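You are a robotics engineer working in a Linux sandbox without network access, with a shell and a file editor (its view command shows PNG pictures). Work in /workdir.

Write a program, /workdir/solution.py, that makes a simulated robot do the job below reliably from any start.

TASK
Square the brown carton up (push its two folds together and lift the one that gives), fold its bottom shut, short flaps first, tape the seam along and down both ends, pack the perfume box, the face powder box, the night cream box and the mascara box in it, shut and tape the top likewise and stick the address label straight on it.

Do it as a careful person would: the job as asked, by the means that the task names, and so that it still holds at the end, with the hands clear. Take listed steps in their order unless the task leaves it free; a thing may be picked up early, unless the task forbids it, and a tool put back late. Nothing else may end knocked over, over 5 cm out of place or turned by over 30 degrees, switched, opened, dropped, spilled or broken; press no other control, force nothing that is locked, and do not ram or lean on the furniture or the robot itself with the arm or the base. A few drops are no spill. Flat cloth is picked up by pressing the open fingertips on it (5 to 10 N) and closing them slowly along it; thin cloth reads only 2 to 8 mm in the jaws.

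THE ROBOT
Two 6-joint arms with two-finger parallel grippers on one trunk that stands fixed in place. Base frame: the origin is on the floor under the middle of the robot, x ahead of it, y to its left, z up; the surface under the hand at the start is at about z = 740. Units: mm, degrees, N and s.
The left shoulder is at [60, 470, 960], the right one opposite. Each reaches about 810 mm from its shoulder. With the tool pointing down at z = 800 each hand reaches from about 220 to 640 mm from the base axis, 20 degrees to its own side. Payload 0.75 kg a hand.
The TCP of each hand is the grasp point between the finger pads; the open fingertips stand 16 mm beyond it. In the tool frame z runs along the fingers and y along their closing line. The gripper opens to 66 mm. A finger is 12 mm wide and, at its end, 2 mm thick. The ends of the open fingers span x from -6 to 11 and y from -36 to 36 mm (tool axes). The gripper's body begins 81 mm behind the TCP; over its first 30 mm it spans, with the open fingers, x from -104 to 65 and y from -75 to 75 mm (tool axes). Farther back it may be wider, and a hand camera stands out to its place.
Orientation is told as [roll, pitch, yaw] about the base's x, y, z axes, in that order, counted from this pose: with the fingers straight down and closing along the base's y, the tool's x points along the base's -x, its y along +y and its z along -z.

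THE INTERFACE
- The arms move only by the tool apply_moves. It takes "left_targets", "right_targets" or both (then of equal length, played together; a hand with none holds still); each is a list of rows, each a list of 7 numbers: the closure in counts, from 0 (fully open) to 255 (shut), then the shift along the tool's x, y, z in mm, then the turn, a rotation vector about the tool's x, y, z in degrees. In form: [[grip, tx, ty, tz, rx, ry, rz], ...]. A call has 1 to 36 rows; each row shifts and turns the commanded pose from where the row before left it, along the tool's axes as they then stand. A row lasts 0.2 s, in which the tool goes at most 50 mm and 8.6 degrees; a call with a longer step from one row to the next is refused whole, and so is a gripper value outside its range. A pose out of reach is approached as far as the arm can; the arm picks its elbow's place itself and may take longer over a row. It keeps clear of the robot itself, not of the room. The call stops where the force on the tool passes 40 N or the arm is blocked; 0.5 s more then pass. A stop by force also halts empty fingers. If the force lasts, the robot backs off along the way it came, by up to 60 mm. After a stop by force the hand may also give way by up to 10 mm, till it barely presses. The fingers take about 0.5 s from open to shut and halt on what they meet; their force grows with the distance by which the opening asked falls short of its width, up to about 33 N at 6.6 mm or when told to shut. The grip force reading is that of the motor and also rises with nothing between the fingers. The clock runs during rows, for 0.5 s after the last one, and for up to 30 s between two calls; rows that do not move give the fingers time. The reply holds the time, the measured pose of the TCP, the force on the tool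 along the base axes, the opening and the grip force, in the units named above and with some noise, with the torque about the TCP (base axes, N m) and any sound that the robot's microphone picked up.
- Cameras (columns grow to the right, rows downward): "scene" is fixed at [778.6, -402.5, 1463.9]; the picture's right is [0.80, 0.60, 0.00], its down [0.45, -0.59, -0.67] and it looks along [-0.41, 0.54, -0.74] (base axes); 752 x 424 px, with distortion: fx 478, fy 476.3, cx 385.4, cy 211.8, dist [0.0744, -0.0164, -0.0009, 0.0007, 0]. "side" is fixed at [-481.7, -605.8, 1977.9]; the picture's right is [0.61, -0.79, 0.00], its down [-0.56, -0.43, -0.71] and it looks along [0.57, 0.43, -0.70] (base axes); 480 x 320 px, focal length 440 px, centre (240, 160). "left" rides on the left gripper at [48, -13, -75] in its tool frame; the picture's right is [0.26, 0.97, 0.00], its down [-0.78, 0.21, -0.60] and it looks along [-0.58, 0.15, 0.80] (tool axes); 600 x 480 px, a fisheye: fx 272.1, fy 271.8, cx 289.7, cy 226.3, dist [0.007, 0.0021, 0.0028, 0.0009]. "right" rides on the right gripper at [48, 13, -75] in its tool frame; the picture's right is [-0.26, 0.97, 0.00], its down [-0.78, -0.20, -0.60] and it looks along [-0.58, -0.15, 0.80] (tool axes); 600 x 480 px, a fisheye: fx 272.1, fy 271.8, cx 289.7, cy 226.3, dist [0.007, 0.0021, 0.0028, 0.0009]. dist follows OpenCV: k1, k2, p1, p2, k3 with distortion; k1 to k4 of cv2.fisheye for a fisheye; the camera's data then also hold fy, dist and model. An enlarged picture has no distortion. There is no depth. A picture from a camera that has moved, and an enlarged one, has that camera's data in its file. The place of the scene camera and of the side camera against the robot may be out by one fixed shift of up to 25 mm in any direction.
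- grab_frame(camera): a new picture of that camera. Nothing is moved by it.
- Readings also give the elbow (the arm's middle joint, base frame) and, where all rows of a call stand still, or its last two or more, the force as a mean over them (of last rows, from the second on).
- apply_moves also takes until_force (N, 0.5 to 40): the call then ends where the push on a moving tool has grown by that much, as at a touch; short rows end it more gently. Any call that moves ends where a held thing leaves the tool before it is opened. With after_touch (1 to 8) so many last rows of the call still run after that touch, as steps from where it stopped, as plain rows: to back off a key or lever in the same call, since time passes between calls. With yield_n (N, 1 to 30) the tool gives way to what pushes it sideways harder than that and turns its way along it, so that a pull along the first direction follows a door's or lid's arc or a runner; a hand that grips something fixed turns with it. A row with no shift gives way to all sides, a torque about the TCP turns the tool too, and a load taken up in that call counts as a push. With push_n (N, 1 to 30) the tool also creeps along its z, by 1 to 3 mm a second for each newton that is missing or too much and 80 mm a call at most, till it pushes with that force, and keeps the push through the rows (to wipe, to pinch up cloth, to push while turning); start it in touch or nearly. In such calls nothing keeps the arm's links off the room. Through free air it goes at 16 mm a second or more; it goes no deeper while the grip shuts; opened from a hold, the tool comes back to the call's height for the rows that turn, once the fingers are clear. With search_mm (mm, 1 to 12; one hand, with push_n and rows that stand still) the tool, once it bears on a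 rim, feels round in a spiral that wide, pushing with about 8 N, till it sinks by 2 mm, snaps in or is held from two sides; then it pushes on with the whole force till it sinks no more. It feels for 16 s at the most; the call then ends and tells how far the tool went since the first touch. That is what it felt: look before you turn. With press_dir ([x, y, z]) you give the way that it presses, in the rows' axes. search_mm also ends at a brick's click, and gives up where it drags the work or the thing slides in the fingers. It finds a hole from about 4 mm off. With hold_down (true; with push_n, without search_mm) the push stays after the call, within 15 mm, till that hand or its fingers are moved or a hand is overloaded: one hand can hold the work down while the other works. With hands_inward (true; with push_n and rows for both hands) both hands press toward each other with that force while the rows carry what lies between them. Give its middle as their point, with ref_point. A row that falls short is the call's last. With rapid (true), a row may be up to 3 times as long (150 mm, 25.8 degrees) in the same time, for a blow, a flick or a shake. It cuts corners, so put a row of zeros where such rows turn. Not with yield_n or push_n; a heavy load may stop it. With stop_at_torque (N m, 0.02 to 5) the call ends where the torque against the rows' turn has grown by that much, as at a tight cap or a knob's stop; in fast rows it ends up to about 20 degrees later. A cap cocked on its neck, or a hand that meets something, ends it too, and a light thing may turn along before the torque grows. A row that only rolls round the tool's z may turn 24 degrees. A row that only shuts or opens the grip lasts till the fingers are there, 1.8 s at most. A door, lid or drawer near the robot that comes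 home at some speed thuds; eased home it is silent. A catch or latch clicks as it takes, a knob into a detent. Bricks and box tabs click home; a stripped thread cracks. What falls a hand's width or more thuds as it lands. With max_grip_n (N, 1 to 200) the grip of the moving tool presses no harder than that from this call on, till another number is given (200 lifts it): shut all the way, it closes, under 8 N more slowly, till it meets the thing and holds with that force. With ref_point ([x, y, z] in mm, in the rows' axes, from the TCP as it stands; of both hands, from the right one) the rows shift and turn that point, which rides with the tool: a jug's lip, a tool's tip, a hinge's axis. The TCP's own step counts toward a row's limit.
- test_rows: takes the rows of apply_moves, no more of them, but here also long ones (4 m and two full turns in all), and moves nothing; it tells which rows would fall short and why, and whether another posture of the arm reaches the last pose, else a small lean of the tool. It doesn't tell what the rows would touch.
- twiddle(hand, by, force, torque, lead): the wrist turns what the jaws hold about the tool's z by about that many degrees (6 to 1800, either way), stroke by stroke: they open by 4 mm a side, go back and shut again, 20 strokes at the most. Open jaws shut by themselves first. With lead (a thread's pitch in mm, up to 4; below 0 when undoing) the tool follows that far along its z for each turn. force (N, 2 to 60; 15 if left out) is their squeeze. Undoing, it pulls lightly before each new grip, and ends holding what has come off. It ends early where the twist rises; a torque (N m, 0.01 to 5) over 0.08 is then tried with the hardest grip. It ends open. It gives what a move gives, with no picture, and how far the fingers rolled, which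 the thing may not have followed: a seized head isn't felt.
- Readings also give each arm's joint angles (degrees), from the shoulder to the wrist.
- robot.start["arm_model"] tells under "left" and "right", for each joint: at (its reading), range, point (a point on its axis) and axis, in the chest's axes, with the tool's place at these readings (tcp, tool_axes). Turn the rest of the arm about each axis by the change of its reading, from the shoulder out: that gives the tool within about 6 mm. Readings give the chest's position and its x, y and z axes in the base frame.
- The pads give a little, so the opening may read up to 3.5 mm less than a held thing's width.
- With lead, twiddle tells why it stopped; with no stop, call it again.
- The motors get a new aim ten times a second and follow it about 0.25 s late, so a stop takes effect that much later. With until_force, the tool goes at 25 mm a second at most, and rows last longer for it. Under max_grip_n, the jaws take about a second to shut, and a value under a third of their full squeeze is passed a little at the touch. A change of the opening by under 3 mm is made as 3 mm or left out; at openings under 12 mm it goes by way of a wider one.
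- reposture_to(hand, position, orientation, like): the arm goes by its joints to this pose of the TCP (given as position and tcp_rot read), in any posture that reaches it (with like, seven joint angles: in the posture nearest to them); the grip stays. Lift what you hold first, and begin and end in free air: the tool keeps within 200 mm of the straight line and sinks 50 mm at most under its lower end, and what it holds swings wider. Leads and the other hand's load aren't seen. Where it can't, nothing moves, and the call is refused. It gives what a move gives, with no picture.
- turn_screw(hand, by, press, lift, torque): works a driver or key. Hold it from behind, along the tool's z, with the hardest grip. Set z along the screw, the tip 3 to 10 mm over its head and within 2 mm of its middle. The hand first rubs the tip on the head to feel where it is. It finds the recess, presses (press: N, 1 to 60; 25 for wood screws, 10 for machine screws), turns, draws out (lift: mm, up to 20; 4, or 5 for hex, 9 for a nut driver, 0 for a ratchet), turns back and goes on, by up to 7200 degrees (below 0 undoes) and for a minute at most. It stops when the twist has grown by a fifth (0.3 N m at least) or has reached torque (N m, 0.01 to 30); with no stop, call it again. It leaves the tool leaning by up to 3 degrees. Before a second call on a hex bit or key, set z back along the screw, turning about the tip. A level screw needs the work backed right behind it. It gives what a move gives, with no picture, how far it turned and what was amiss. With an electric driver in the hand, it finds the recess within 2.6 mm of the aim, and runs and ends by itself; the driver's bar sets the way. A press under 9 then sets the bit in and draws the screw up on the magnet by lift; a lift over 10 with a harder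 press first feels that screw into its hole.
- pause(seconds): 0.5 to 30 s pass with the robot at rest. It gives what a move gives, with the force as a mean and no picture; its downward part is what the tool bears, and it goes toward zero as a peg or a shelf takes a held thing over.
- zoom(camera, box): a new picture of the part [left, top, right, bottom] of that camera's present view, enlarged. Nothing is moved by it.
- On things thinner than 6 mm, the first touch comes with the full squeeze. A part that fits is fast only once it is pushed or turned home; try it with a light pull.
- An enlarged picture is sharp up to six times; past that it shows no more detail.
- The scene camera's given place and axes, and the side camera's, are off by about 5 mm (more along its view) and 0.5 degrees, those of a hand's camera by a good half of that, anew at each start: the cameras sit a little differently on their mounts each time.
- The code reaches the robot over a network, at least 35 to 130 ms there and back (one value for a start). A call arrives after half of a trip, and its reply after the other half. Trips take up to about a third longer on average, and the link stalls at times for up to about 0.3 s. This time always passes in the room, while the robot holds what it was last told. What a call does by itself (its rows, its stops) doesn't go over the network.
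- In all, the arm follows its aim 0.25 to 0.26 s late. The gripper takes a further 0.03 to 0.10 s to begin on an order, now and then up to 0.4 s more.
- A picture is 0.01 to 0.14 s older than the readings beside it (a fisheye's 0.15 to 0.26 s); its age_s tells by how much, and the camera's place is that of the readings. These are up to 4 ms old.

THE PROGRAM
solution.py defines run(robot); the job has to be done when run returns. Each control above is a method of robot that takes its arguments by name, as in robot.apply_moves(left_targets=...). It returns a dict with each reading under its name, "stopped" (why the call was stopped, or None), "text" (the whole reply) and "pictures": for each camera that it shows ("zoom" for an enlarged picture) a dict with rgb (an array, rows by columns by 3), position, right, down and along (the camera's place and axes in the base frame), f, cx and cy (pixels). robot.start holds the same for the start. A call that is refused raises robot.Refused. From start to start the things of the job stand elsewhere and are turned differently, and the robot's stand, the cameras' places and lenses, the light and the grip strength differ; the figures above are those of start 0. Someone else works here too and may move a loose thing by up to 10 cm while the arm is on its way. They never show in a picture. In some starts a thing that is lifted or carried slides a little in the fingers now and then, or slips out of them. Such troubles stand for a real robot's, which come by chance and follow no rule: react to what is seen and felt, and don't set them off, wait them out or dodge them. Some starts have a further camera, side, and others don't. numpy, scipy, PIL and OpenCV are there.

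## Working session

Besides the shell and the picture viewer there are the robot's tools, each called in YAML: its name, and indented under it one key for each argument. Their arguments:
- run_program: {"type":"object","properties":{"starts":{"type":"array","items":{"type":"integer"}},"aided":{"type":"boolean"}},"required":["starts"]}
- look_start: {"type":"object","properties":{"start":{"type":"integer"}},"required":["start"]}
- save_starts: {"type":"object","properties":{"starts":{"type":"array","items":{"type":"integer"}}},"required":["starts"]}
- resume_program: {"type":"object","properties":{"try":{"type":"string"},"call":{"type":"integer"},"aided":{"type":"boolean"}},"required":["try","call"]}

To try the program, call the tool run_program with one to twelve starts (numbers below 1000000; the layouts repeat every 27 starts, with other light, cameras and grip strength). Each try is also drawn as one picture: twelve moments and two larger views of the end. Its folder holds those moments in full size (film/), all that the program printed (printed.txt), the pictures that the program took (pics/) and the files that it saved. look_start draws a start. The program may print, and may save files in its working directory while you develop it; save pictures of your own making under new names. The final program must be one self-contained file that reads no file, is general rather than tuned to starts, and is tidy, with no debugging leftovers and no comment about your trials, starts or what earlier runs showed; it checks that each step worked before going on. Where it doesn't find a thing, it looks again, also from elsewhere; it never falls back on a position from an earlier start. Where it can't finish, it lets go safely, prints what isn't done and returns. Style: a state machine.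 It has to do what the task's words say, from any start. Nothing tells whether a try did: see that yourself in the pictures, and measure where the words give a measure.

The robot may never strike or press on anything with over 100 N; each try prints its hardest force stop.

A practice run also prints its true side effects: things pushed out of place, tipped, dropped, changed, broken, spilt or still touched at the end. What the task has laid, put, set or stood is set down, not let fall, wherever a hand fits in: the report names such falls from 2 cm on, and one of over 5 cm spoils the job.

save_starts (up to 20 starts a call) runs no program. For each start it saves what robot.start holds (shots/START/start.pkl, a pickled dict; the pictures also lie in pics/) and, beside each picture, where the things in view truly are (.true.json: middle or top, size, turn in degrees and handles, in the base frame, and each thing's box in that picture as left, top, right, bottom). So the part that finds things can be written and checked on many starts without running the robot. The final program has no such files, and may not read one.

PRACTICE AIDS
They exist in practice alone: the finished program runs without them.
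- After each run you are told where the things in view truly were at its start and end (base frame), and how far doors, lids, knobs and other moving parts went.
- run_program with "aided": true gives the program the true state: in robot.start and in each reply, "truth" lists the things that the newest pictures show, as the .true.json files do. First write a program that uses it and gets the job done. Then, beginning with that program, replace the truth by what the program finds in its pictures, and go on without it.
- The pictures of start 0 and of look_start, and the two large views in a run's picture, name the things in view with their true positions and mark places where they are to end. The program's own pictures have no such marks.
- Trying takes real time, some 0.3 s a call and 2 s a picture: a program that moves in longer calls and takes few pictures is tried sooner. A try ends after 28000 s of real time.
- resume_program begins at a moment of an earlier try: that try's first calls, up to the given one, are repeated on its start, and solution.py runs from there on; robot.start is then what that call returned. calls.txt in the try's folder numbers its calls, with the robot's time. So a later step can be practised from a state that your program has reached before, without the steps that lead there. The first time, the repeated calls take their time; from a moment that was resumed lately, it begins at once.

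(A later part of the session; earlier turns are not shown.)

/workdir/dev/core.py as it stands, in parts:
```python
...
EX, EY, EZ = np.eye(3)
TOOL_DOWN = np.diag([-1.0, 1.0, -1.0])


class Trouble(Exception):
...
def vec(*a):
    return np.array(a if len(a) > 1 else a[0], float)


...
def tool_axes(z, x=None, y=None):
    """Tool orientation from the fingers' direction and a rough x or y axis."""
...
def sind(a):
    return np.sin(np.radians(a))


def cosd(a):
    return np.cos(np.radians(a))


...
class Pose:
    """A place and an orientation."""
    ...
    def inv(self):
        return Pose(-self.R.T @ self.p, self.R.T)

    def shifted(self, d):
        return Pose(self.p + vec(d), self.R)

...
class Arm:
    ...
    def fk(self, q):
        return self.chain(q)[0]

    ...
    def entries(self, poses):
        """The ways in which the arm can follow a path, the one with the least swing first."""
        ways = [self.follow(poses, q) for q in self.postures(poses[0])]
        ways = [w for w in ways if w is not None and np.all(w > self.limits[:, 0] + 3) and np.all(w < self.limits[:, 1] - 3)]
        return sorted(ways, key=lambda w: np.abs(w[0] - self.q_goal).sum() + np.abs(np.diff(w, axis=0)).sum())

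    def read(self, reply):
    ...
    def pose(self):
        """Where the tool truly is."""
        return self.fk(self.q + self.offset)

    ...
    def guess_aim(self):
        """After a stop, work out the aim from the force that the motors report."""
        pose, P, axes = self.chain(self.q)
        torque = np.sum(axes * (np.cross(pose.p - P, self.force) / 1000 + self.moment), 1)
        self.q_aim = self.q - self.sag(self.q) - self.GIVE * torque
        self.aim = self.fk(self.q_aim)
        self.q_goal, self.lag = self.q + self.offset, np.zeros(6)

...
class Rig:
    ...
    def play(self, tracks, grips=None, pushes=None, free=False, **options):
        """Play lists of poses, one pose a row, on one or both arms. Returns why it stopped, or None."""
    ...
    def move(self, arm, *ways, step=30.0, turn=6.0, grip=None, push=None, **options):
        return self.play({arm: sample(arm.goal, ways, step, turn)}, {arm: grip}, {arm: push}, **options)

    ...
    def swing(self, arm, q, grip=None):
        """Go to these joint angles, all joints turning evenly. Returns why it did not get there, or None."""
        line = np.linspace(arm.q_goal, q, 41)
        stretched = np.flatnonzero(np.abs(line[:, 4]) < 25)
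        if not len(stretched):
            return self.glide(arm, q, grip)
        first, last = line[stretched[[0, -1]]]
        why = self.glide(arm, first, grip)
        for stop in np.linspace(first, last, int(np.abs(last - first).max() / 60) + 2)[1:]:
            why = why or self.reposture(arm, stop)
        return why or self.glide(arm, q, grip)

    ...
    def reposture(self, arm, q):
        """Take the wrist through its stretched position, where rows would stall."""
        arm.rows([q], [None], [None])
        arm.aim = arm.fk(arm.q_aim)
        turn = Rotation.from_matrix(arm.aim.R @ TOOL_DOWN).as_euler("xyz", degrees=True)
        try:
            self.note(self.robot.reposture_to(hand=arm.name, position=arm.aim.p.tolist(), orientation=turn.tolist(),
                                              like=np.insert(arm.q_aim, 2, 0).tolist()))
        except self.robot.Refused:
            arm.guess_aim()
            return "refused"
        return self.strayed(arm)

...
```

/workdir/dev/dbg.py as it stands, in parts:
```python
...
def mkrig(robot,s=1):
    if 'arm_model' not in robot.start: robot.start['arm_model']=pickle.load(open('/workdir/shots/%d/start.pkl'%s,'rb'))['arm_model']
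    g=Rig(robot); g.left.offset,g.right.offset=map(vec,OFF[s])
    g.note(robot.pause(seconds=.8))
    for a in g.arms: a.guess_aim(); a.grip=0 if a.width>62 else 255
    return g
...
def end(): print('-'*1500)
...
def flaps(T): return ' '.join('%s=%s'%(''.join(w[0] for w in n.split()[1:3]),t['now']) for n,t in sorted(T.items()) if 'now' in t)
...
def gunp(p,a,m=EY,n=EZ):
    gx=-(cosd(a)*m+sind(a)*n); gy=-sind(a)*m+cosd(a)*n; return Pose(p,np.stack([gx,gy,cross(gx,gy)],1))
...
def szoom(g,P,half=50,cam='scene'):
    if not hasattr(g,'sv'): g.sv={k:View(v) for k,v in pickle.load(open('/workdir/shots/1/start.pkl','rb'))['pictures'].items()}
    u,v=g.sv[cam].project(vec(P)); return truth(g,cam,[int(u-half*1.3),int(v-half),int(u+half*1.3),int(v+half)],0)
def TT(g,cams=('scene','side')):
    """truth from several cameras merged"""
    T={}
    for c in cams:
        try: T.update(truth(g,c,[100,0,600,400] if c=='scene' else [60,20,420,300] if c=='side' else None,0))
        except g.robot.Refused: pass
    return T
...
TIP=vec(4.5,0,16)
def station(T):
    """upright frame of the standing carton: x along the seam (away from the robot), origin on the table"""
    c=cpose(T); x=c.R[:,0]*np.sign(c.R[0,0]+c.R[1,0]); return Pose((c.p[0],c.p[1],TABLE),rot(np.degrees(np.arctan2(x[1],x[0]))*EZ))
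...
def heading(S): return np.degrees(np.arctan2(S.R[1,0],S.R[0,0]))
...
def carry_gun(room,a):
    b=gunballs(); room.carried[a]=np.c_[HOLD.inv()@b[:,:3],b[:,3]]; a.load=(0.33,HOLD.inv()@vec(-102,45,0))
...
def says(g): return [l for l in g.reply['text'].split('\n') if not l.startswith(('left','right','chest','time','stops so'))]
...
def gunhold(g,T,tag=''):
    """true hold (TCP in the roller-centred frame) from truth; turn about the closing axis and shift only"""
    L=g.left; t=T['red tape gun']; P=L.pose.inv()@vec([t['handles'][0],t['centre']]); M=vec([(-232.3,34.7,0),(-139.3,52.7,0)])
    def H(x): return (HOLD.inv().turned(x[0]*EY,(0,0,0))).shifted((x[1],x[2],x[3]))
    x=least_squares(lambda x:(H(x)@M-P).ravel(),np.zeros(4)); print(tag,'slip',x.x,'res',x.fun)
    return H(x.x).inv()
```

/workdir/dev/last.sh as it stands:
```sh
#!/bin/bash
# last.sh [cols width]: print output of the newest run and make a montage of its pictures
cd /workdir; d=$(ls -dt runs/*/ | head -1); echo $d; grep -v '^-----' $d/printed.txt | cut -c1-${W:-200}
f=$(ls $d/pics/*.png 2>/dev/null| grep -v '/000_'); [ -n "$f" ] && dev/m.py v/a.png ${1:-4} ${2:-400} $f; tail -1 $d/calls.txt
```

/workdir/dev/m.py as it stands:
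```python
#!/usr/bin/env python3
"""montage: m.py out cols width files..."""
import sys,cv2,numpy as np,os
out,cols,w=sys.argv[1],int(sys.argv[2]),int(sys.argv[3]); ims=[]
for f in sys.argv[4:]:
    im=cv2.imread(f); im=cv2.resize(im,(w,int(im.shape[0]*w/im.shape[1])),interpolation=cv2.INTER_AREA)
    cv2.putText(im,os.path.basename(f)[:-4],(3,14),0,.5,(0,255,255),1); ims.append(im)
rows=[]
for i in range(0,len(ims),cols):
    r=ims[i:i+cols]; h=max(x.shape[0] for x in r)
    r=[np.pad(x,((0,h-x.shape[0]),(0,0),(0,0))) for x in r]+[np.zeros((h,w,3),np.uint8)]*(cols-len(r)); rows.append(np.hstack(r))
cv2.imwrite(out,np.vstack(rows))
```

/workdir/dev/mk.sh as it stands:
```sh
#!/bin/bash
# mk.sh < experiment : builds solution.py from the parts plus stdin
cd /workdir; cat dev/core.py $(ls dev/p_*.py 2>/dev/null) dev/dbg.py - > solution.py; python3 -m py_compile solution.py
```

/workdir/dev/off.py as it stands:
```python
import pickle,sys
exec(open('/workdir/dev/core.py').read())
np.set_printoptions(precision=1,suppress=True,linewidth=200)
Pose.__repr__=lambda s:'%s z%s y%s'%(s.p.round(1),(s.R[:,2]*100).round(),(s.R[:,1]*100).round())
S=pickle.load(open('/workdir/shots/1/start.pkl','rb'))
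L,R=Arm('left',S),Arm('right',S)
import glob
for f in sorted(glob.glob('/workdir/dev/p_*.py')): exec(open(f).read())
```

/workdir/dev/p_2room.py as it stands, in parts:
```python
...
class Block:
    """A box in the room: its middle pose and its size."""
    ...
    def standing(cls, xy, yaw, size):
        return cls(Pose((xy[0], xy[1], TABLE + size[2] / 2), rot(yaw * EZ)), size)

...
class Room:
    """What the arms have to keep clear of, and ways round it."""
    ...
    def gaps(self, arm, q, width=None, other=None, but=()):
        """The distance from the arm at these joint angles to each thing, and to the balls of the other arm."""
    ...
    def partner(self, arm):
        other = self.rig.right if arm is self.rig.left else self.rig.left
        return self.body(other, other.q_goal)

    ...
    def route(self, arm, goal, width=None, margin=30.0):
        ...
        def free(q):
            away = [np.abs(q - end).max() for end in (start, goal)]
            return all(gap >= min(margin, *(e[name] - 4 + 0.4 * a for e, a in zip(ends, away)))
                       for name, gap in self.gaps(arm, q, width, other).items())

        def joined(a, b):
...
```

resume_program:
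  try: "045_start1"
  call: 226
  aided: true

```text
start 1: the program crashed; ended at 387 s after 12 calls; force stops 0; side effects: pc carton back bottom is still touched; pc carton front bottom is still touched; pc gun is still touched; picture: runs/047_start1/film.png
truly, at the start (base frame, mm): perfume box middle [323.0, 280.0, 757.0], turned 13.0 degrees; brown carton inside top [355.0, 105.0, 813.0], turned -90.0 degrees; face powder box middle [459.0, -317.0, 752.0], turned -10.0 degrees; night cream box middle [473.0, 291.0, 758.0], turned 164.0 degrees; mascara box middle [359.0, -225.0, 751.0], turned 175.0 degrees; address label middle [513.0, -240.0, 815.0], turned -90.0 degrees; brown carton left bottom flap middle [318.0, 135.0, 748.0], turned to 0.0 degrees (shut 90.0, open 0.0); brown carton front bottom flap middle [314.0, 105.0, 742.0], turned to 0.0 degrees (shut 90.0, open 0.0); brown carton left wall middle [395.0, 135.0, 748.0], turned to 2.0 degrees (shut 90.0, open 0.0); brown carton back bottom flap middle [314.0, -35.0, 751.0], turned to 0.0 degrees (shut 90.0, open 0.0); brown carton right bottom flap middle [318.0, -65.0, 744.0], turned to -0.0 degrees (shut 90.0, open 0.0); brown carton left top flap middle [472.0, 135.0, 748.0], turned to 0.0 degrees (shut 90.0, open 0.0); brown carton front top flap middle [476.0, 105.0, 742.0], turned to 0.0 degrees (shut 90.0, open 0.0); brown carton back wall middle [395.0, -35.0, 751.0], turned to 178.0 degrees (shut 90.0, open 0.0); brown carton right wall middle [395.0, -65.0, 744.0], turned to 2.0 degrees (shut 90.0, open 0.0); brown carton back top flap middle [476.0, -35.0, 751.0], turned to 0.0 degrees (shut 90.0, open 0.0)
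truly, at the end (base frame, mm): brown carton middle [404.0, 109.0, 856.0], turned -158.0 degrees; perfume box middle [323.0, 280.0, 757.0], turned 13.0 degrees; brown carton inside top [430.0, 42.0, 896.0], turned -158.0 degrees; face powder box middle [459.0, -317.0, 752.0], turned -10.0 degrees; night cream box middle [472.0, 292.0, 758.0], turned 163.0 degrees; mascara box middle [359.0, -225.0, 751.0], turned 175.0 degrees; address label middle [513.0, -240.0, 815.0], turned -90.0 degrees; brown carton left bottom flap middle [491.0, 66.0, 898.0], turned to 90.0 degrees (shut 90.0, open 0.0); brown carton back bottom flap middle [442.0, 8.0, 902.0], turned to 90.3 degrees (shut 90.0, open 0.0); red tape gun middle [255.0, -74.0, 1298.0], turned -119.0 degrees; brown carton front bottom flap middle [417.0, 76.0, 902.0], turned to 90.3 degrees (shut 90.0, open 0.0); brown carton left wall middle [524.0, 79.0, 856.0], turned to 89.4 degrees (shut 90.0, open 0.0); brown carton back wall middle [455.0, -25.0, 856.0], turned to 90.6 degrees (shut 90.0, open 0.0); brown carton right bottom flap middle [368.0, 17.0, 898.0], turned to 90.0 degrees (shut 90.0, open 0.0); brown carton left top flap middle [525.0, 79.0, 779.0], turned to -1.2 degrees (shut 90.0, open 0.0); brown carton back top flap middle [455.0, -25.0, 775.0], turned to 1.2 degrees (shut 90.0, open 0.0)
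truly, parts that move: brown carton left bottom flap turns from 90 (shut) to 0 (open) degrees: 0 at the start, 0 to 90 on the way, 90 at the end; brown carton front bottom flap turns from 90 (shut) to 0 (open) degrees: 0 at the start, 0 to 90.3 on the way, 90.3 at the end; brown carton left wall turns from 90 (shut) to 0 (open) degrees: 2 at the start, 2 to 89.4 on the way, 89.4 at the end; brown carton back bottom flap turns from 90 (shut) to 0 (open) degrees: 0 at the start, 0 to 90.3 on the way, 90.3 at the end; brown carton right bottom flap turns from 90 (shut) to 0 (open) degrees: -0 at the start, -0 to 90 on the way, 90 at the end; brown carton left top flap turns from 90 (shut) to 0 (open) degrees: 0 at the start, -1.2 to 0 on the way, -1.2 at the end; brown carton front top flap turns from 90 (shut) to 0 (open) degrees: 0 at the start, 0 to 0 on the way, 0 at the end; brown carton back wall turns from 90 (shut) to 0 (open) degrees: 178 at the start, 90.6 to 178 on the way, 90.6 at the end
start slip [ 1.9  1.4  1.1 -0.3] res [-0.  -0.6  0.   0.   0.6 -0. ]
[ 52.2   8.7 108.8 -77.8 -23.2 -90.9] [  34.1   15.6   86.4 -107.6  -41.5  -63.5] 94.46886646914531 {'table': np.float64(103.00019917783334), 'deck': np.float64(94.46886646914531), 'carton': np.float64(23.00009379643828), 'other arm': np.float64(43.29108395756789)}
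travel left refused [ 70.8   1.6  79.3 -26.7  25.1 -33.4] [ 52.2   8.7 108.8 -77.8 -23.2 -90.9]
travel left refused [ 70.8   1.6  79.4 -27.6  25.  -33.2] [ 52.2   8.7 108.8 -77.8 -23.2 -90.9]
travel left refused [ 71.3   1.6  79.9 -28.4  24.6 -32.7] [ 52.2   8.7 108.8 -77.8 -23.2 -90.9]
Traceback (most recent call last):
  File "solution.py", line 671, in run
    room.travel(L,qs[0]); g.move(L,L.goal,free=True); gunhold(g,TT(g))
    ~~~~~~~~~~~^^^^^^^^^
  File "solution.py", line 538, in travel
    raise Trouble("the %s arm did not get to its place: %s" % (arm.name, why))
<run_path>.Trouble: the left arm did not get to its place: refused
```

```bash
cd /workdir; W=400 dev/last.sh 4 400; d=$(ls -dt runs/*/ | head -1); dev/m.py v/a.png 3 520 $(ls $d/pics/*.png | tail -5)
```

```text
runs/047_start1/
start slip [ 1.9  1.4  1.1 -0.3] res [-0.  -0.6  0.   0.   0.6 -0. ]
[ 52.2   8.7 108.8 -77.8 -23.2 -90.9] [  34.1   15.6   86.4 -107.6  -41.5  -63.5] 94.46886646914531 {'table': np.float64(103.00019917783334), 'deck': np.float64(94.46886646914531), 'carton': np.float64(23.00009379643828), 'other arm': np.float64(43.29108395756789)}
travel left refused [ 70.8   1.6  79.3 -26.7  25.1 -33.4] [ 52.2   8.7 108.8 -77.8 -23.2 -90.9]
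travel left refused [ 70.8   1.6  79.4 -27.6  25.  -33.2] [ 52.2   8.7 108.8 -77.8 -23.2 -90.9]
travel left refused [ 71.3   1.6  79.9 -28.4  24.6 -32.7] [ 52.2   8.7 108.8 -77.8 -23.2 -90.9]
Traceback (most recent call last):
  File "solution.py", line 671, in run
    room.travel(L,qs[0]); g.move(L,L.goal,free=True); gunhold(g,TT(g))
    ~~~~~~~~~~~^^^^^^^^^
  File "solution.py", line 538, in travel
    raise Trouble("the %s arm did not get to its place: %s" % (arm.name, why))
<run_path>.Trouble: the left arm did not get to its place: refused
235 386.6 s apply_moves
```

View /workdir/v/a.png

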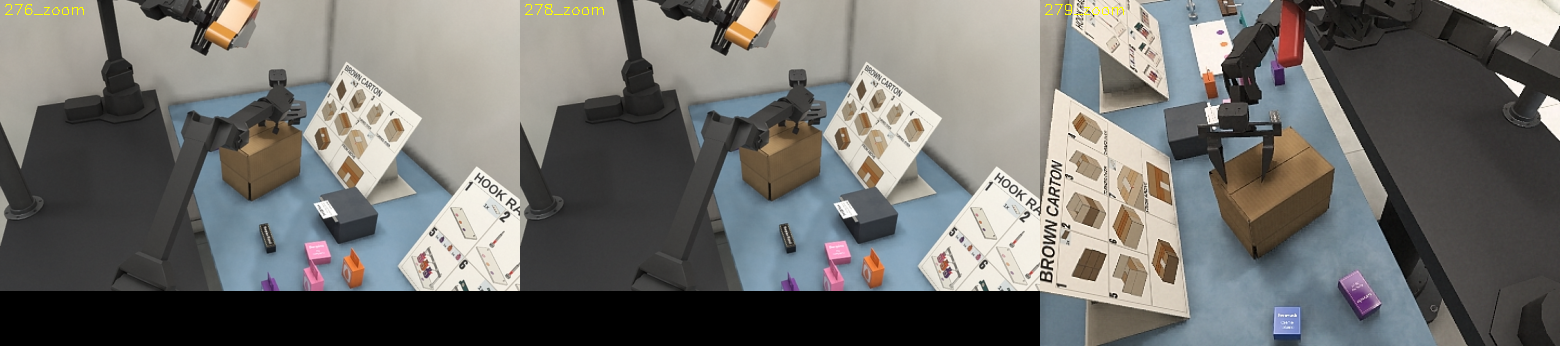

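```bash
cd /workdir; sed -i 's/^        except self.robot.Refused:$/        except self.robot.Refused as e:\n            print("refused", q, e)  # DEV/' dev/core.py
dev/mk.sh <<'E'
def run(robot):
    g=mkrig(robot); L,R=g.arms; room=Room(g); carry_gun(room,L); L.guess_aim()
    for q in ([71,1.6,79,-27,-25,-33],[71,1.6,79,-27,2,-33],[71,1.6,79,-27,25,-33],[71,1.6,79,60,25,-33],[52.2,8.7,108.8,-77.8,-23.2,-90.9],[60,0,90,-77.8,-23.2,-90.9],[52.2,8.7,108.8,-77.8,-23.2,-90.9],[52.2,8.7,108.8,102.2,23.2,89.1]):
        t=g.reply['time_s']; print(q,g.reposture(L,vec(q)),L.q+L.offset,round(g.reply['time_s']-t,1),says(g))
    end()
E
```

```text
(no output)
```

resume_program:
  try: "045_start1"
  call: 226
  aided: true

```text
start 1: the program ran to its end; ended at 388 s after 9 calls; force stops 0; side effects: pc carton back bottom is still touched; pc carton front bottom is still touched; pc gun is still touched; picture: runs/048_start1/film.png
truly, at the start (base frame, mm): perfume box middle [323.0, 280.0, 757.0], turned 13.0 degrees; brown carton inside top [355.0, 105.0, 813.0], turned -90.0 degrees; face powder box middle [459.0, -317.0, 752.0], turned -10.0 degrees; night cream box middle [473.0, 291.0, 758.0], turned 164.0 degrees; mascara box middle [359.0, -225.0, 751.0], turned 175.0 degrees; address label middle [513.0, -240.0, 815.0], turned -90.0 degrees; brown carton left bottom flap middle [318.0, 135.0, 748.0], turned to 0.0 degrees (shut 90.0, open 0.0); brown carton front bottom flap middle [314.0, 105.0, 742.0], turned to 0.0 degrees (shut 90.0, open 0.0); brown carton left wall middle [395.0, 135.0, 748.0], turned to 2.0 degrees (shut 90.0, open 0.0); brown carton back bottom flap middle [314.0, -35.0, 751.0], turned to 0.0 degrees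 (shut 90.0, open 0.0); brown carton right bottom flap middle [318.0, -65.0, 744.0], turned to -0.0 degrees (shut 90.0, open 0.0); brown carton left top flap middle [472.0, 135.0, 748.0], turned to 0.0 degrees (shut 90.0, open 0.0); brown carton front top flap middle [476.0, 105.0, 742.0], turned to 0.0 degrees (shut 90.0, open 0.0); brown carton back wall middle [395.0, -35.0, 751.0], turned to 178.0 degrees (shut 90.0, open 0.0); brown carton right wall middle [395.0, -65.0, 744.0], turned to 2.0 degrees (shut 90.0, open 0.0); brown carton back top flap middle [476.0, -35.0, 751.0], turned to 0.0 degrees (shut 90.0, open 0.0)
truly, at the end (base frame, mm): brown carton middle [404.0, 109.0, 856.0], turned -158.0 degrees; perfume box middle [323.0, 280.0, 757.0], turned 13.0 degrees; brown carton inside top [430.0, 42.0, 896.0], turned -158.0 degrees; face powder box middle [459.0, -317.0, 752.0], turned -10.0 degrees; night cream box middle [472.0, 292.0, 758.0], turned 163.0 degrees; mascara box middle [359.0, -225.0, 751.0], turned 175.0 degrees; address label middle [513.0, -240.0, 815.0], turned -90.0 degrees; brown carton left bottom flap middle [491.0, 66.0, 898.0], turned to 90.0 degrees (shut 90.0, open 0.0); brown carton back bottom flap middle [442.0, 8.0, 902.0], turned to 90.3 degrees (shut 90.0, open 0.0); red tape gun middle [204.0, -82.0, 1334.0], turned -48.0 degrees; brown carton front bottom flap middle [417.0, 76.0, 902.0], turned to 90.3 degrees (shut 90.0, open 0.0); brown carton left wall middle [524.0, 79.0, 856.0], turned to 89.4 degrees (shut 90.0, open 0.0); brown carton back wall middle [455.0, -25.0, 856.0], turned to 90.6 degrees (shut 90.0, open 0.0); brown carton right bottom flap middle [368.0, 17.0, 898.0], turned to 90.0 degrees (shut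 90.0, open 0.0); brown carton left top flap middle [525.0, 79.0, 779.0], turned to -1.2 degrees (shut 90.0, open 0.0); brown carton back top flap middle [455.0, -25.0, 775.0], turned to 1.2 degrees (shut 90.0, open 0.0)
truly, parts that move: brown carton left bottom flap turns from 90 (shut) to 0 (open) degrees: 0 at the start, 0 to 90 on the way, 90 at the end; brown carton front bottom flap turns from 90 (shut) to 0 (open) degrees: 0 at the start, 0 to 90.3 on the way, 90.3 at the end; brown carton left wall turns from 90 (shut) to 0 (open) degrees: 2 at the start, 2 to 89.4 on the way, 89.4 at the end; brown carton back bottom flap turns from 90 (shut) to 0 (open) degrees: 0 at the start, 0 to 90.3 on the way, 90.3 at the end; brown carton right bottom flap turns from 90 (shut) to 0 (open) degrees: -0 at the start, -0 to 90 on the way, 90 at the end; brown carton left top flap turns from 90 (shut) to 0 (open) degrees: 0 at the start, -1.2 to 0 on the way, -1.2 at the end; brown carton front top flap turns from 90 (shut) to 0 (open) degrees: 0 at the start, 0 to 0 on the way, 0 at the end; brown carton back wall turns from 90 (shut) to 0 (open) degrees: 178 at the start, 90.6 to 178 on the way, 90.6 at the end
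6, 79, -27, -25, -33] None [ 71.2   1.9  79.1 -26.8 -24.6 -33.5] 1.6 []
[71, 1.6, 79, -27, 2, -33] None [ 71.    1.8  79.1 -25.    1.9 -35.6] 1.3 []
[71, 1.6, 79, -27, 25, -33] None [ 71.    1.9  78.9 -26.7  24.6 -33.6] 1.3 []
[71, 1.6, 79, 60, 25, -33] None [ 71.1   0.9  79.2  60.1  25.2 -33. ] 2.5 []
refused [ 52.2   8.7 108.8 -77.8 -23.2 -90.9] it found no way there; nothing moved
[52.2, 8.7, 108.8, -77.8, -23.2, -90.9] refused [ 71.1   0.9  79.2  60.1  25.2 -33. ] 0.0 []
refused [ 60.    0.   90.  -77.8 -23.2 -90.9] it found no way there; nothing moved
[60, 0, 90, -77.8, -23.2, -90.9] refused [ 71.1   0.9  79.2  60.1  25.2 -33. ] 0.0 []
refused [ 52.2   8.7 108.8 -77.8 -23.2 -90.9] it found no way there; nothing moved
[52.2, 8.7, 108.8, -77.8, -23.2, -90.9] refused [ 71.1   0.9  79.2  60.1  25.2 -33. ] 0.0 []
refused [ 52.2   8.7 108.8 102.2  23.2  89.1] it found no way there; nothing moved
[52.2, 8.7, 108.8, 102.2, 23.2, 89.1] refused [ 71.1   0.9  79.2  60.1  25.2 -33. ] 0.0 []
---------------------------------------------------------------------------------------------------------------------------------------------------------------------------------------------------------------------------------------------------------------------------------------------------------------------------------------------------------------------------------------------------------------------------------------------------------------------------------------------------------------------------------------------------------------------------------------------------------------------------------------------------------------------------------------------------------------------------------------------------------------------------------------------------------------------------------------------------------------------------------------------------------------------------------------------------------------------------------------------------------------------------------------------------------------------------------------------------------------------------------------------------------------------------------------------------------------------------------------------------------------------------------------------------------------------------------------------------------------------------------------------------------------------------------------------------------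---------------------------------------------------------------------------------------------------
```

```bash
cd /workdir; W=500 dev/last.sh 4 400
```

```text
runs/048_start1/
[71, 1.6, 79, -27, -25, -33] None [ 71.2   1.9  79.1 -26.8 -24.6 -33.5] 1.6 []
[71, 1.6, 79, -27, 2, -33] None [ 71.    1.8  79.1 -25.    1.9 -35.6] 1.3 []
[71, 1.6, 79, -27, 25, -33] None [ 71.    1.9  78.9 -26.7  24.6 -33.6] 1.3 []
[71, 1.6, 79, 60, 25, -33] None [ 71.1   0.9  79.2  60.1  25.2 -33. ] 2.5 []
refused [ 52.2   8.7 108.8 -77.8 -23.2 -90.9] it found no way there; nothing moved
[52.2, 8.7, 108.8, -77.8, -23.2, -90.9] refused [ 71.1   0.9  79.2  60.1  25.2 -33. ] 0.0 []
refused [ 60.    0.   90.  -77.8 -23.2 -90.9] it found no way there; nothing moved
[60, 0, 90, -77.8, -23.2, -90.9] refused [ 71.1   0.9  79.2  60.1  25.2 -33. ] 0.0 []
refused [ 52.2   8.7 108.8 -77.8 -23.2 -90.9] it found no way there; nothing moved
[52.2, 8.7, 108.8, -77.8, -23.2, -90.9] refused [ 71.1   0.9  79.2  60.1  25.2 -33. ] 0.0 []
refused [ 52.2   8.7 108.8 102.2  23.2  89.1] it found no way there; nothing moved
[52.2, 8.7, 108.8, 102.2, 23.2, 89.1] refused [ 71.1   0.9  79.2  60.1  25.2 -33. ] 0.0 []
231 387.8 s reposture_to
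```

```bash
cd /workdir; cat > dev/t.py <<'E'
exec(open('/workdir/dev/off.py').read())
exec(open('/workdir/dev/dbg.py').read())
class G: pass
g=G(); g.left,g.right,g.arms=L,R,(L,R); room=Room(g); R.q_goal=vec(45.8,47.4,52.3,-154,-47.8,141.6); L.grip=255; L.width=22
for q in ([71,1.6,79,-27,-25,-33],[71,1.6,79,60,25,-33],[52.2,8.7,108.8,-77.8,-23.2,-90.9],[60,0,90,-77.8,-23.2,-90.9],[50,-17,108,-70,12,-60],[57,6,101,-65,-12,-76]):
    print(q,L.fk(vec(q)),round(room.gaps(L,vec(q),None,room.partner(L))['other arm']))
E
python3 dev/t.py
```

```text
[71, 1.6, 79, -27, -25, -33] [ 196.4  -43.9 1410.9] z[  9. -85.  52.] y[38. 51. 77.] 260
[71, 1.6, 79, 60, 25, -33] [ 170.   -73.3 1295.3] z[  -4. -100.   -6.] y[ 90.  -1. -44.] 209
[52.2, 8.7, 108.8, -77.8, -23.2, -90.9] [ 330.8   -4.5 1038.7] z[ 22. -91. -35.] y[-88. -34.  34.] 43
[60, 0, 90, -77.8, -23.2, -90.9] [ 265.1  -39.  1276.3] z[ 13. -99.   8.] y[-98. -11.  18.] 183
[50, -17, 108, -70, 12, -60] [ 388.4  139.3 1241.2] z[ 78. -62.  -9.] y[-35. -55.  76.] 163
[57, 6, 101, -65, -12, -76] [ 338.6  -28.2 1123.8] z[ 36. -91. -20.] y[-64. -40.  65.] 54
```

```bash
cd /workdir; python3 - <<'E'
s=open('dev/core.py').read()
s=s.replace("np.abs(line[:, 4]) < 25)","np.abs(line[:, 4]) < STRETCHED)").replace("TOOL_DOWN = np.diag([-1.0, 1.0, -1.0])\n","TOOL_DOWN = np.diag([-1.0, 1.0, -1.0])\nSTRETCHED = 12.0    # rows stall where the wrist is bent less than this\n")
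s=s.replace('''        ways = [w for w in ways if w is not None and np.all(w > self.limits[:, 0] + 3) and np.all(w < self.limits[:, 1] - 3)]
''','''        ways = [w for w in ways if w is not None and np.abs(w[:, 4]).min() > STRETCHED + 2
                and np.all(w > self.limits[:, 0] + 3) and np.all(w < self.limits[:, 1] - 3)]
''')
s=s.replace("        first, last = line[stretched[[0, -1]]]\n","        first, last = line[np.clip(stretched[[0, -1]] + (-1, 1), 0, 40)]\n")
open('dev/core.py','w').write(s)
s=open('dev/p_2room.py').read()
s=s.replace('''            return all(gap >= min(margin, *(e[name] - 4 + 0.4 * a for e, a in zip(ends, away)))
                       for name, gap in self.gaps(arm, q, width, other).items())
''','''            gaps = self.gaps(arm, q, width, other)
            if abs(q[4]) < STRETCHED + 2 and gaps["other arm"] < 110 and away[0] > 15:
                return False
            return all(gap >= min(margin, *(e[name] - 4 + 0.4 * a for e, a in zip(ends, away))) for name, gap in gaps.items())
''')
open('dev/p_2room.py','w').write(s)
E
awk '/^def run/{p=1} p' runs/047_start1/solution.py > /tmp/r.py; dev/mk.sh < /tmp/r.py
```

```text
(no output)
```

resume_program:
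  try: "045_start1"
  call: 226
  aided: true

```text
start 1: the program ran to its end; ended at 411 s after 32 calls; force stops 0; side effects: pc carton back bottom is still touched; pc carton front bottom is still touched; pc gun is still touched; picture: runs/049_start1/film.png
truly, at the start (base frame, mm): perfume box middle [323.0, 280.0, 757.0], turned 13.0 degrees; brown carton inside top [355.0, 105.0, 813.0], turned -90.0 degrees; face powder box middle [459.0, -317.0, 752.0], turned -10.0 degrees; night cream box middle [473.0, 291.0, 758.0], turned 164.0 degrees; mascara box middle [359.0, -225.0, 751.0], turned 175.0 degrees; address label middle [513.0, -240.0, 815.0], turned -90.0 degrees; brown carton left bottom flap middle [318.0, 135.0, 748.0], turned to 0.0 degrees (shut 90.0, open 0.0); brown carton front bottom flap middle [314.0, 105.0, 742.0], turned to 0.0 degrees (shut 90.0, open 0.0); brown carton left wall middle [395.0, 135.0, 748.0], turned to 2.0 degrees (shut 90.0, open 0.0); brown carton back bottom flap middle [314.0, -35.0, 751.0], turned to 0.0 degrees (shut 90.0, open 0.0); brown carton right bottom flap middle [318.0, -65.0, 744.0], turned to -0.0 degrees (shut 90.0, open 0.0); brown carton left top flap middle [472.0, 135.0, 748.0], turned to 0.0 degrees (shut 90.0, open 0.0); brown carton front top flap middle [476.0, 105.0, 742.0], turned to 0.0 degrees (shut 90.0, open 0.0); brown carton back wall middle [395.0, -35.0, 751.0], turned to 178.0 degrees (shut 90.0, open 0.0); brown carton right wall middle [395.0, -65.0, 744.0], turned to 2.0 degrees (shut 90.0, open 0.0); brown carton back top flap middle [476.0, -35.0, 751.0], turned to 0.0 degrees (shut 90.0, open 0.0)
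truly, at the end (base frame, mm): brown carton middle [404.0, 109.0, 856.0], turned -158.0 degrees; perfume box middle [323.0, 280.0, 757.0], turned 13.0 degrees; brown carton inside top [430.0, 42.0, 896.0], turned -158.0 degrees; face powder box middle [459.0, -317.0, 752.0], turned -10.0 degrees; night cream box middle [472.0, 292.0, 758.0], turned 163.0 degrees; mascara box middle [359.0, -225.0, 751.0], turned 175.0 degrees; address label middle [513.0, -240.0, 815.0], turned -90.0 degrees; brown carton left bottom flap middle [491.0, 66.0, 898.0], turned to 90.0 degrees (shut 90.0, open 0.0); brown carton back bottom flap middle [442.0, 8.0, 902.0], turned to 90.3 degrees (shut 90.0, open 0.0); red tape gun middle [331.0, 1.0, 1060.0], turned -161.0 degrees; brown carton front bottom flap middle [417.0, 76.0, 902.0], turned to 90.3 degrees (shut 90.0, open 0.0); brown carton left wall middle [524.0, 79.0, 856.0], turned to 89.4 degrees (shut 90.0, open 0.0); brown carton back wall middle [455.0, -25.0, 856.0], turned to 90.6 degrees (shut 90.0, open 0.0); brown carton right bottom flap middle [368.0, 17.0, 898.0], turned to 90.0 degrees (shut 90.0, open 0.0); brown carton left top flap middle [525.0, 79.0, 779.0], turned to -1.2 degrees (shut 90.0, open 0.0); brown carton back top flap middle [455.0, -25.0, 775.0], turned to 1.1 degrees (shut 90.0, open 0.0)
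truly, parts that move: brown carton left bottom flap turns from 90 (shut) to 0 (open) degrees: 0 at the start, 0 to 90 on the way, 90 at the end; brown carton front bottom flap turns from 90 (shut) to 0 (open) degrees: 0 at the start, 0 to 90.3 on the way, 90.3 at the end; brown carton left wall turns from 90 (shut) to 0 (open) degrees: 2 at the start, 2 to 89.4 on the way, 89.4 at the end; brown carton back bottom flap turns from 90 (shut) to 0 (open) degrees: 0 at the start, 0 to 90.3 on the way, 90.3 at the end; brown carton right bottom flap turns from 90 (shut) to 0 (open) degrees: -0 at the start, -0 to 90 on the way, 90 at the end; brown carton left top flap turns from 90 (shut) to 0 (open) degrees: 0 at the start, -1.2 to 0 on the way, -1.2 at the end; brown carton front top flap turns from 90 (shut) to 0 (open) degrees: 0 at the start, 0 to 0 on the way, 0 at the end; brown carton back wall turns from 90 (shut) to 0 (open) degrees: 178 at the start, 90.6 to 178 on the way, 90.6 at the end
4 -107.6  -41.5  -63.5] 94.46886646914531 {'table': np.float64(103.00019917783334), 'deck': np.float64(94.46886646914531), 'carton': np.float64(23.00009379643828), 'other arm': np.float64(43.29108395756789)}
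refused [ 69.5  -6.7 114.2 -41.9  -4.7 -21.7] it found no way there; nothing moved
travel left refused [ 74.8 -10.7 110.  -15.3   3.3  18.9] [ 52.2   8.7 108.8 -77.8 -23.2 -90.9]
 slip [ 0.1 -1.7 -1.5  0.5] res [-0.5 -0.9  0.2  0.5  0.9 -0.2]
wall [-121.9   -0.5  108. ] [-3.7  4.6 -1.7] []
up 1 [-121.3   -0.1  113.7] [-0.8 -1.7 -7.7] []
up 2.5 [-119.1   -0.6  123.4] [-1.3 -2.7 -7.6] []
up 4 [-116.6    1.1  131.6] [-2.9 -1.8 -8.3] []
up 6 [-113.2    1.4  141.5] [-4.  -0.5 -7.9] ['heard: rip']
up 6 [-113.1    0.7  155.6] [-4.2 -1.6 -8.4] ['heard: rip']
over [-109.1    2.1  171.8] [-3.1  4.5 -2.7] []
top [-105.4    0.4  173.9] [-6.1  3.7 -1.8] ['heard: rip']
 slip [ 0.8 -2.  -2.5 -0.2] res [-0.2 -0.1  0.1  0.2  0.1 -0.1]
bb=90.3 bt=1.1 bw=90.6 fb=90.3 lb=90.0 lt=-1.2 lw=89.4 rb=90.0
------------------------------------------------------------------------------------------------------------------------------------------------------------------------------------------------------------------------------------------------------------------------------------------------------------------------------------------------------------------------------------------------------------------------------------------------------------------------------------------------------------------------------------------------------------------------------------------------------------------------------------------------------------------------------------------------------------------------------------------------------------------------------------------------------------------------------------------------------------------------------------------------------------------------------------------------------------------------------------------------------------------------------------------------------------------------------------------------------------------------------------------------------------------------------------------------------------------------------------------------------------------------------------------------------------------------------------------------------------------------------------------------------------------------------------------------------------------------------------------------------------------------------------------------------------
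```

```bash
cd /workdir; W=400 dev/last.sh 4 400; d=$(ls -dt runs/*/ | head -1); dev/m.py v/a.png 3 520 $(ls $d/pics/*.png | tail -5)
```

```text
runs/049_start1/
start slip [ 1.9  1.4  1.1 -0.3] res [-0.  -0.6  0.   0.   0.6 -0. ]
[ 52.2   8.7 108.8 -77.8 -23.2 -90.9] [  34.1   15.6   86.4 -107.6  -41.5  -63.5] 94.46886646914531 {'table': np.float64(103.00019917783334), 'deck': np.float64(94.46886646914531), 'carton': np.float64(23.00009379643828), 'other arm': np.float64(43.29108395756789)}
refused [ 69.5  -6.7 114.2 -41.9  -4.7 -21.7] it found no way there; nothing moved
travel left refused [ 74.8 -10.7 110.  -15.3   3.3  18.9] [ 52.2   8.7 108.8 -77.8 -23.2 -90.9]
 slip [ 0.1 -1.7 -1.5  0.5] res [-0.5 -0.9  0.2  0.5  0.9 -0.2]
wall [-121.9   -0.5  108. ] [-3.7  4.6 -1.7] []
up 1 [-121.3   -0.1  113.7] [-0.8 -1.7 -7.7] []
up 2.5 [-119.1   -0.6  123.4] [-1.3 -2.7 -7.6] []
up 4 [-116.6    1.1  131.6] [-2.9 -1.8 -8.3] []
up 6 [-113.2    1.4  141.5] [-4.  -0.5 -7.9] ['heard: rip']
up 6 [-113.1    0.7  155.6] [-4.2 -1.6 -8.4] ['heard: rip']
over [-109.1    2.1  171.8] [-3.1  4.5 -2.7] []
top [-105.4    0.4  173.9] [-6.1  3.7 -1.8] ['heard: rip']
 slip [ 0.8 -2.  -2.5 -0.2] res [-0.2 -0.1  0.1  0.2  0.1 -0.1]
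bb=90.3 bt=1.1 bw=90.6 fb=90.3 lb=90.0 lt=-1.2 lw=89.4 rb=90.0
257 410.9 s zoom
```

View /workdir/v/a.png

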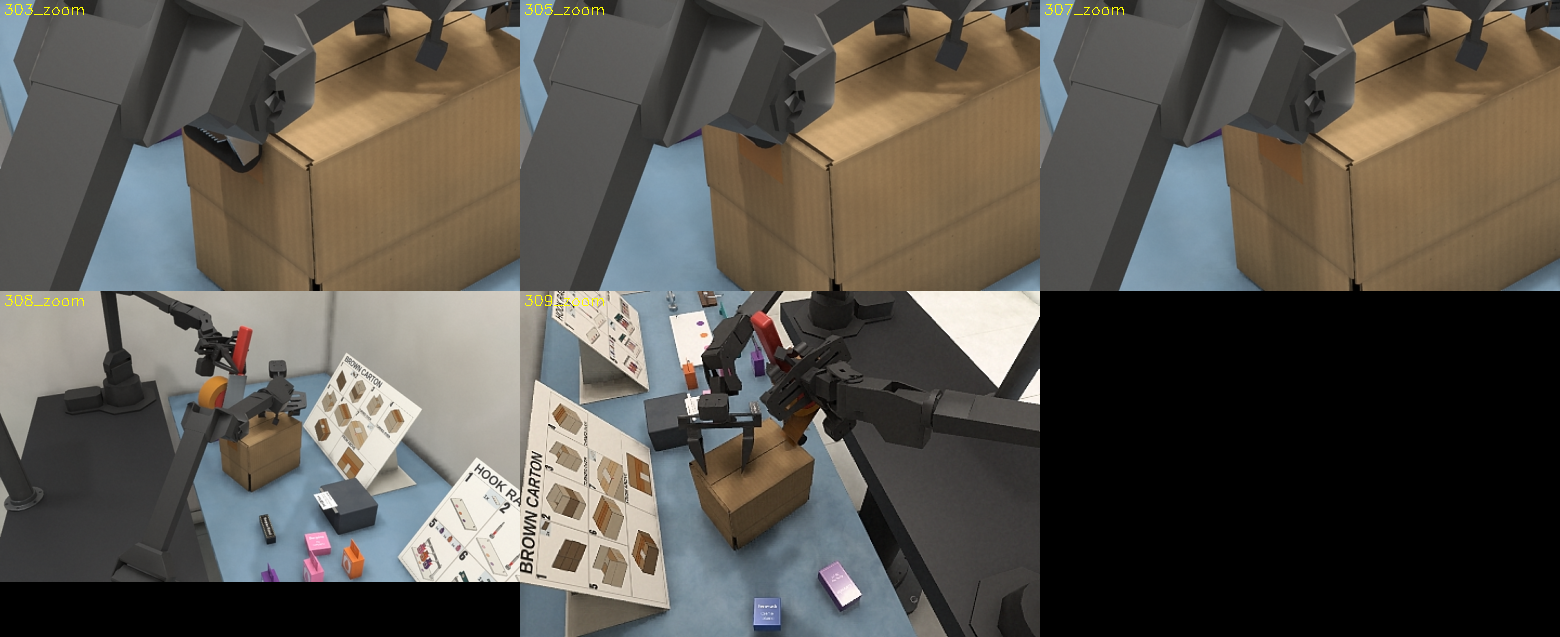

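```bash
cd /workdir
dev/mk.sh <<'E'
def run(robot):
    g=mkrig(robot); L,R=g.arms; room=Room(g)
    T=TT(g); H=gunhold(g,T,'start'); globals()['HOLD']=H; carry_gun(room,L); L.guess_aim(); S=station(T); room.blocks['carton']=Block.standing(S.p,heading(S),(208,148,170))
    W=lambda s,z,a: S@gunp((s,0,z),a,EX)@H; RC=H.inv().p
    def rep(t,pic=1):
        print(t,S.inv()@(L.pose@RC),S.R.T@L.force,says(g))
        if pic: T=szoom(g,L.pose@RC,55,'side'); print('    ',flaps(T))
    for D in (2,4,6):
        g.move(L,W(-90,178,75),step=3,push=(S.R@(D,0,-4),RC)); rep('D%d'%D,0)
    g.move(L,W(-80,178,75),step=3,push=(S.R@(4,0,-7),RC)); rep('top')
    print(room.gaps(R,R.q+R.offset,None,room.partner(R)))
    P2=S@Pose((-20,-56,166),tool_axes((0,sind(45),-cosd(45)),x=-EZ))@Pose(-TIP)
    g.move(R,R.pose.shifted((0,0,15)),step=5); T=TT(g,('side',)); print('R off',flaps(T))
    g.move(R,P2.shifted((0,0,15)),step=15); g.move(R,P2,P2,step=5,push=((0,0,-12),TIP)); print(room.gaps(R,R.q+R.offset,None,room.partner(R)))
    for s,a in ((-40,72),(0,70),(40,65),(80,55),(100,48)):
        g.move(L,W(s,178,a),step=5,push=(S.R@(4,0,-5),RC)); rep(s,s in(0,100))
    aa=np.linspace(0,90,9)
    g.play({L:[W(104+12*sind(a),166+12*cosd(a),48-a/15) for a in aa]},pushes={L:[(S.R@(4*cosd(a)-4*sind(a),0,-4*sind(a)-4*cosd(a)),RC) for a in aa]}); rep('over')
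    for z in (140,112):
        g.move(L,W(116,z,40),step=4,push=(S.R@(-4,0,-4),RC)); rep(z)
    for a in (48,54,60,66):
        g.move(L,W(116,112,a),turn=2,push=(S.R@(-4,0,-4),RC)); rep('cut %d'%a)
    g.move(L,W(150,112,66),step=4); rep('away')
    T=TT(g); gunhold(g,T); print(flaps(T))
    end()
E
```

```text
(no output)
```

resume_program:
  try: "049_start1"
  call: 257
  aided: true

```text
start 1: the program crashed; ended at 437 s after 19 calls; force stops 0; side effects: pc carton back bottom is still touched; pc gun is still touched; picture: runs/050_start1/film.png
truly, at the start (base frame, mm): perfume box middle [323.0, 280.0, 757.0], turned 13.0 degrees; brown carton inside top [355.0, 105.0, 813.0], turned -90.0 degrees; face powder box middle [459.0, -317.0, 752.0], turned -10.0 degrees; night cream box middle [473.0, 291.0, 758.0], turned 164.0 degrees; mascara box middle [359.0, -225.0, 751.0], turned 175.0 degrees; address label middle [513.0, -240.0, 815.0], turned -90.0 degrees; brown carton left bottom flap middle [318.0, 135.0, 748.0], turned to 0.0 degrees (shut 90.0, open 0.0); brown carton front bottom flap middle [314.0, 105.0, 742.0], turned to 0.0 degrees (shut 90.0, open 0.0); brown carton left wall middle [395.0, 135.0, 748.0], turned to 2.0 degrees (shut 90.0, open 0.0); brown carton back bottom flap middle [314.0, -35.0, 751.0], turned to 0.0 degrees (shut 90.0, open 0.0); brown carton right bottom flap middle [318.0, -65.0, 744.0], turned to -0.0 degrees (shut 90.0, open 0.0); brown carton left top flap middle [472.0, 135.0, 748.0], turned to 0.0 degrees (shut 90.0, open 0.0); brown carton front top flap middle [476.0, 105.0, 742.0], turned to 0.0 degrees (shut 90.0, open 0.0); brown carton back wall middle [395.0, -35.0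, 751.0], turned to 178.0 degrees (shut 90.0, open 0.0); brown carton right wall middle [395.0, -65.0, 744.0], turned to 2.0 degrees (shut 90.0, open 0.0); brown carton back top flap middle [476.0, -35.0, 751.0], turned to 0.0 degrees (shut 90.0, open 0.0)
truly, at the end (base frame, mm): brown carton middle [501.0, 140.0, 856.0], turned -154.0 degrees; perfume box middle [323.0, 280.0, 757.0], turned 13.0 degrees; brown carton inside top [532.0, 76.0, 896.0], turned -154.0 degrees; face powder box middle [459.0, -317.0, 752.0], turned -10.0 degrees; night cream box middle [472.0, 292.0, 758.0], turned 163.0 degrees; mascara box middle [359.0, -225.0, 751.0], turned 175.0 degrees; address label middle [513.0, -240.0, 815.0], turned -90.0 degrees; red tape gun middle [577.0, 103.0, 1048.0], turned -153.0 degrees; brown carton right bottom flap middle [470.0, 44.0, 898.0], turned to 90.0 degrees (shut 90.0, open 0.0); brown carton right wall middle [437.0, 30.0, 856.0], turned to 87.2 degrees (shut 90.0, open 0.0); brown carton back bottom flap middle [542.0, 40.0, 902.0], turned to 90.3 degrees (shut 90.0, open 0.0); brown carton back wall middle [557.0, 8.0, 856.0], turned to 92.8 degrees (shut 90.0, open 0.0); brown carton right top flap middle [437.0, 30.0, 779.0], turned to -0.0 degrees (shut 90.0, open 0.0); brown carton front bottom flap middle [517.0, 108.0, 902.0], turned to 90.3 degrees (shut 90.0, open 0.0); brown carton left bottom flap middle [588.0, 104.0, 898.0], turned to 90.0 degrees (shut 90.0, open 0.0); brown carton back top flap middle [558.0, 7.0, 775.0], turned to -1.1 degrees (shut 90.0, open 0.0)
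truly, parts that move: brown carton left bottom flap turns from 90 (shut) to 0 (open) degrees: 0 at the start, 0 to 90 on the way, 90 at the end; brown carton front bottom flap turns from 90 (shut) to 0 (open) degrees: 0 at the start, 0 to 90.3 on the way, 90.3 at the end; brown carton left wall turns from 90 (shut) to 0 (open) degrees: 2 at the start, 2 to 89.4 on the way, 89.4 at the end; brown carton back bottom flap turns from 90 (shut) to 0 (open) degrees: 0 at the start, 0 to 90.3 on the way, 90.3 at the end; brown carton right bottom flap turns from 90 (shut) to 0 (open) degrees: -0 at the start, -0 to 90 on the way, 90 at the end; brown carton left top flap turns from 90 (shut) to 0 (open) degrees: 0 at the start, -1.2 to 0 on the way, -1.2 at the end; brown carton front top flap turns from 90 (shut) to 0 (open) degrees: 0 at the start, 0 to 0 on the way, 0 at the end; brown carton back wall turns from 90 (shut) to 0 (open) degrees: 178 at the start, 90.5 to 178 on the way, 92.8 at the end
start slip [ 2.8 -0.5 -1.8 -0.5] res [-0.1  0.1  0.1  0.1 -0.1 -0.1]
D2 [-102.8   -0.1  170.5] [-1.9 -3.8  0.2] []
D4 [-97.2   0.7 170.4] [-2.4 -2.8  0. ] []
D6 [-87.5   1.9 170.6] [-3.6 -3.2  0. ] []
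top [-84.4   5.8 155.5] [-6.1  3.3 -3.3] ['heard: rip']
     bb=90.3 bt=1.1 bw=90.6 fb=90.3 lb=90.0 lt=-1.2 lw=89.4 rb=90.0
{'table': np.float64(161.14131249301067), 'deck': np.float64(176.08618698224063), 'carton': np.float64(-8.858687506989327), 'other arm': np.float64(12.223632588261154)}
R off bb=89.9 bw=90.6 fb=90.0 lb=89.7 lw=89.4 rb=89.7 rt=-0.0 rw=89.4
{'table': np.float64(160.9617095918237), 'deck': np.float64(193.33515377918275), 'carton': np.float64(-9.038290408176294), 'other arm': np.float64(23.836150494224533)}
-40 [-13.9   7.3 157.1] [-4.5  4.  -5. ] []
0 [  0.6   4.3 156.9] [-8.4  5.1 -3.8] ['heard: rip']
     bb=90.1 bt=-1.3 bw=90.5 fb=89.9 lb=89.8 rb=89.8 rt=-0.0 rw=89.5
40 [ 25.   -1.6 159.6] [-11.    4.5  -4.5] []
80 [103.5   5.1 166.9] [-6.9  3.9 -0.2] ['heard: rip, rip, rip']
100 [126.5   6.2 163.2] [-9.1  5.7 -2.1] ['heard: rip']
     bb=90.3 bt=-1.1 bw=92.8 fb=90.3 lb=90.0 rb=90.0 rt=-0.0 rw=87.2
Traceback (most recent call last):
  File "solution.py", line 687, in run
    g.play({L:[W(104+12*sind(a),166+12*cosd(a),48-a/15) for a in aa]},pushes={L:[(S.R@(4*cosd(a)-4*sind(a),0,-4*sind(a)-4*cosd(a)),RC) for a in aa]}); rep('over')
    ~~~~~~^^^^^^^^^^^^^^^^^^^^^^^^^^^^^^^^^^^^^^^^^^^^^^^^^^^^^^^^^^^^^^^^^^^^^^^^^^^^^^^^^^^^^^^^^^^^^^^^^^^^^^^^^^^^^^^^^^^^^^^^^^^^^^^^^^^^^^^^^^^
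  File "solution.py", line 289, in play
    rows = {arm: arm.rows(padded(track), padded((grips or {}).get(arm)), padded((pushes or {}).get(arm)))
                 ~~~~~~~~^^^^^^^^^^^^^^^^^^^^^^^^^^^^^^^^^^^^^^^^^^^^^^^^^^^^^^^^^^^^^^^^^^^^^^^^^^^^^^^^
  File "solution.py", line 221, in rows
    raise Trouble("the %s arm does not reach %s" % (self.name, goal.p.round()))
<run_path>.Trouble: the left arm does not reach [ 643.  116. 1060.]
```

```bash
cd /workdir; W=300 dev/last.sh 4 400; d=$(ls -dt runs/*/ | head -1); dev/m.py v/a.png 4 400 $(ls $d/pics/*.png | tail -12)
```

```text
runs/050_start1/
start slip [ 2.8 -0.5 -1.8 -0.5] res [-0.1  0.1  0.1  0.1 -0.1 -0.1]
D2 [-102.8   -0.1  170.5] [-1.9 -3.8  0.2] []
D4 [-97.2   0.7 170.4] [-2.4 -2.8  0. ] []
D6 [-87.5   1.9 170.6] [-3.6 -3.2  0. ] []
top [-84.4   5.8 155.5] [-6.1  3.3 -3.3] ['heard: rip']
     bb=90.3 bt=1.1 bw=90.6 fb=90.3 lb=90.0 lt=-1.2 lw=89.4 rb=90.0
{'table': np.float64(161.14131249301067), 'deck': np.float64(176.08618698224063), 'carton': np.float64(-8.858687506989327), 'other arm': np.float64(12.223632588261154)}
R off bb=89.9 bw=90.6 fb=90.0 lb=89.7 lw=89.4 rb=89.7 rt=-0.0 rw=89.4
{'table': np.float64(160.9617095918237), 'deck': np.float64(193.33515377918275), 'carton': np.float64(-9.038290408176294), 'other arm': np.float64(23.836150494224533)}
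-40 [-13.9   7.3 157.1] [-4.5  4.  -5. ] []
0 [  0.6   4.3 156.9] [-8.4  5.1 -3.8] ['heard: rip']
     bb=90.1 bt=-1.3 bw=90.5 fb=89.9 lb=89.8 rb=89.8 rt=-0.0 rw=89.5
40 [ 25.   -1.6 159.6] [-11.    4.5  -4.5] []
80 [103.5   5.1 166.9] [-6.9  3.9 -0.2] ['heard: rip, rip, rip']
100 [126.5   6.2 163.2] [-9.1  5.7 -2.1] ['heard: rip']
     bb=90.3 bt=-1.1 bw=92.8 fb=90.3 lb=90.0 rb=90.0 rt=-0.0 rw=87.2
Traceback (most recent call last):
  File "solution.py", line 687, in run
    g.play({L:[W(104+12*sind(a),166+12*cosd(a),48-a/15) for a in aa]},pushes={L:[(S.R@(4*cosd(a)-4*sind(a),0,-4*sind(a)-4*cosd(a)),RC) for a in aa]}); rep('over')
    ~~~~~~^^^^^^^^^^^^^^^^^^^^^^^^^^^^^^^^^^^^^^^^^^^^^^^^^^^^^^^^^^^^^^^^^^^^^^^^^^^^^^^^^^^^^^^^^^^^^^^^^^^^^^^^^^^^^^^^^^^^^^^^^^^^^^^^^^^^^^^^^^^
  File "solution.py", line 289, in play
    rows = {arm: arm.rows(padded(track), padded((grips or {}).get(arm)), padded((pushes or {}).get(arm)))
                 ~~~~~~~~^^^^^^^^^^^^^^^^^^^^^^^^^^^^^^^^^^^^^^^^^^^^^^^^^^^^^^^^^^^^^^^^^^^^^^^^^^^^^^^^
  File "solution.py", line 221, in rows
    raise Trouble("the %s arm does not reach %s" % (self.name, goal.p.round()))
<run_path>.Trouble: the left arm does not reach [ 643.  116. 1060.]
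276 436.8 s zoom
```

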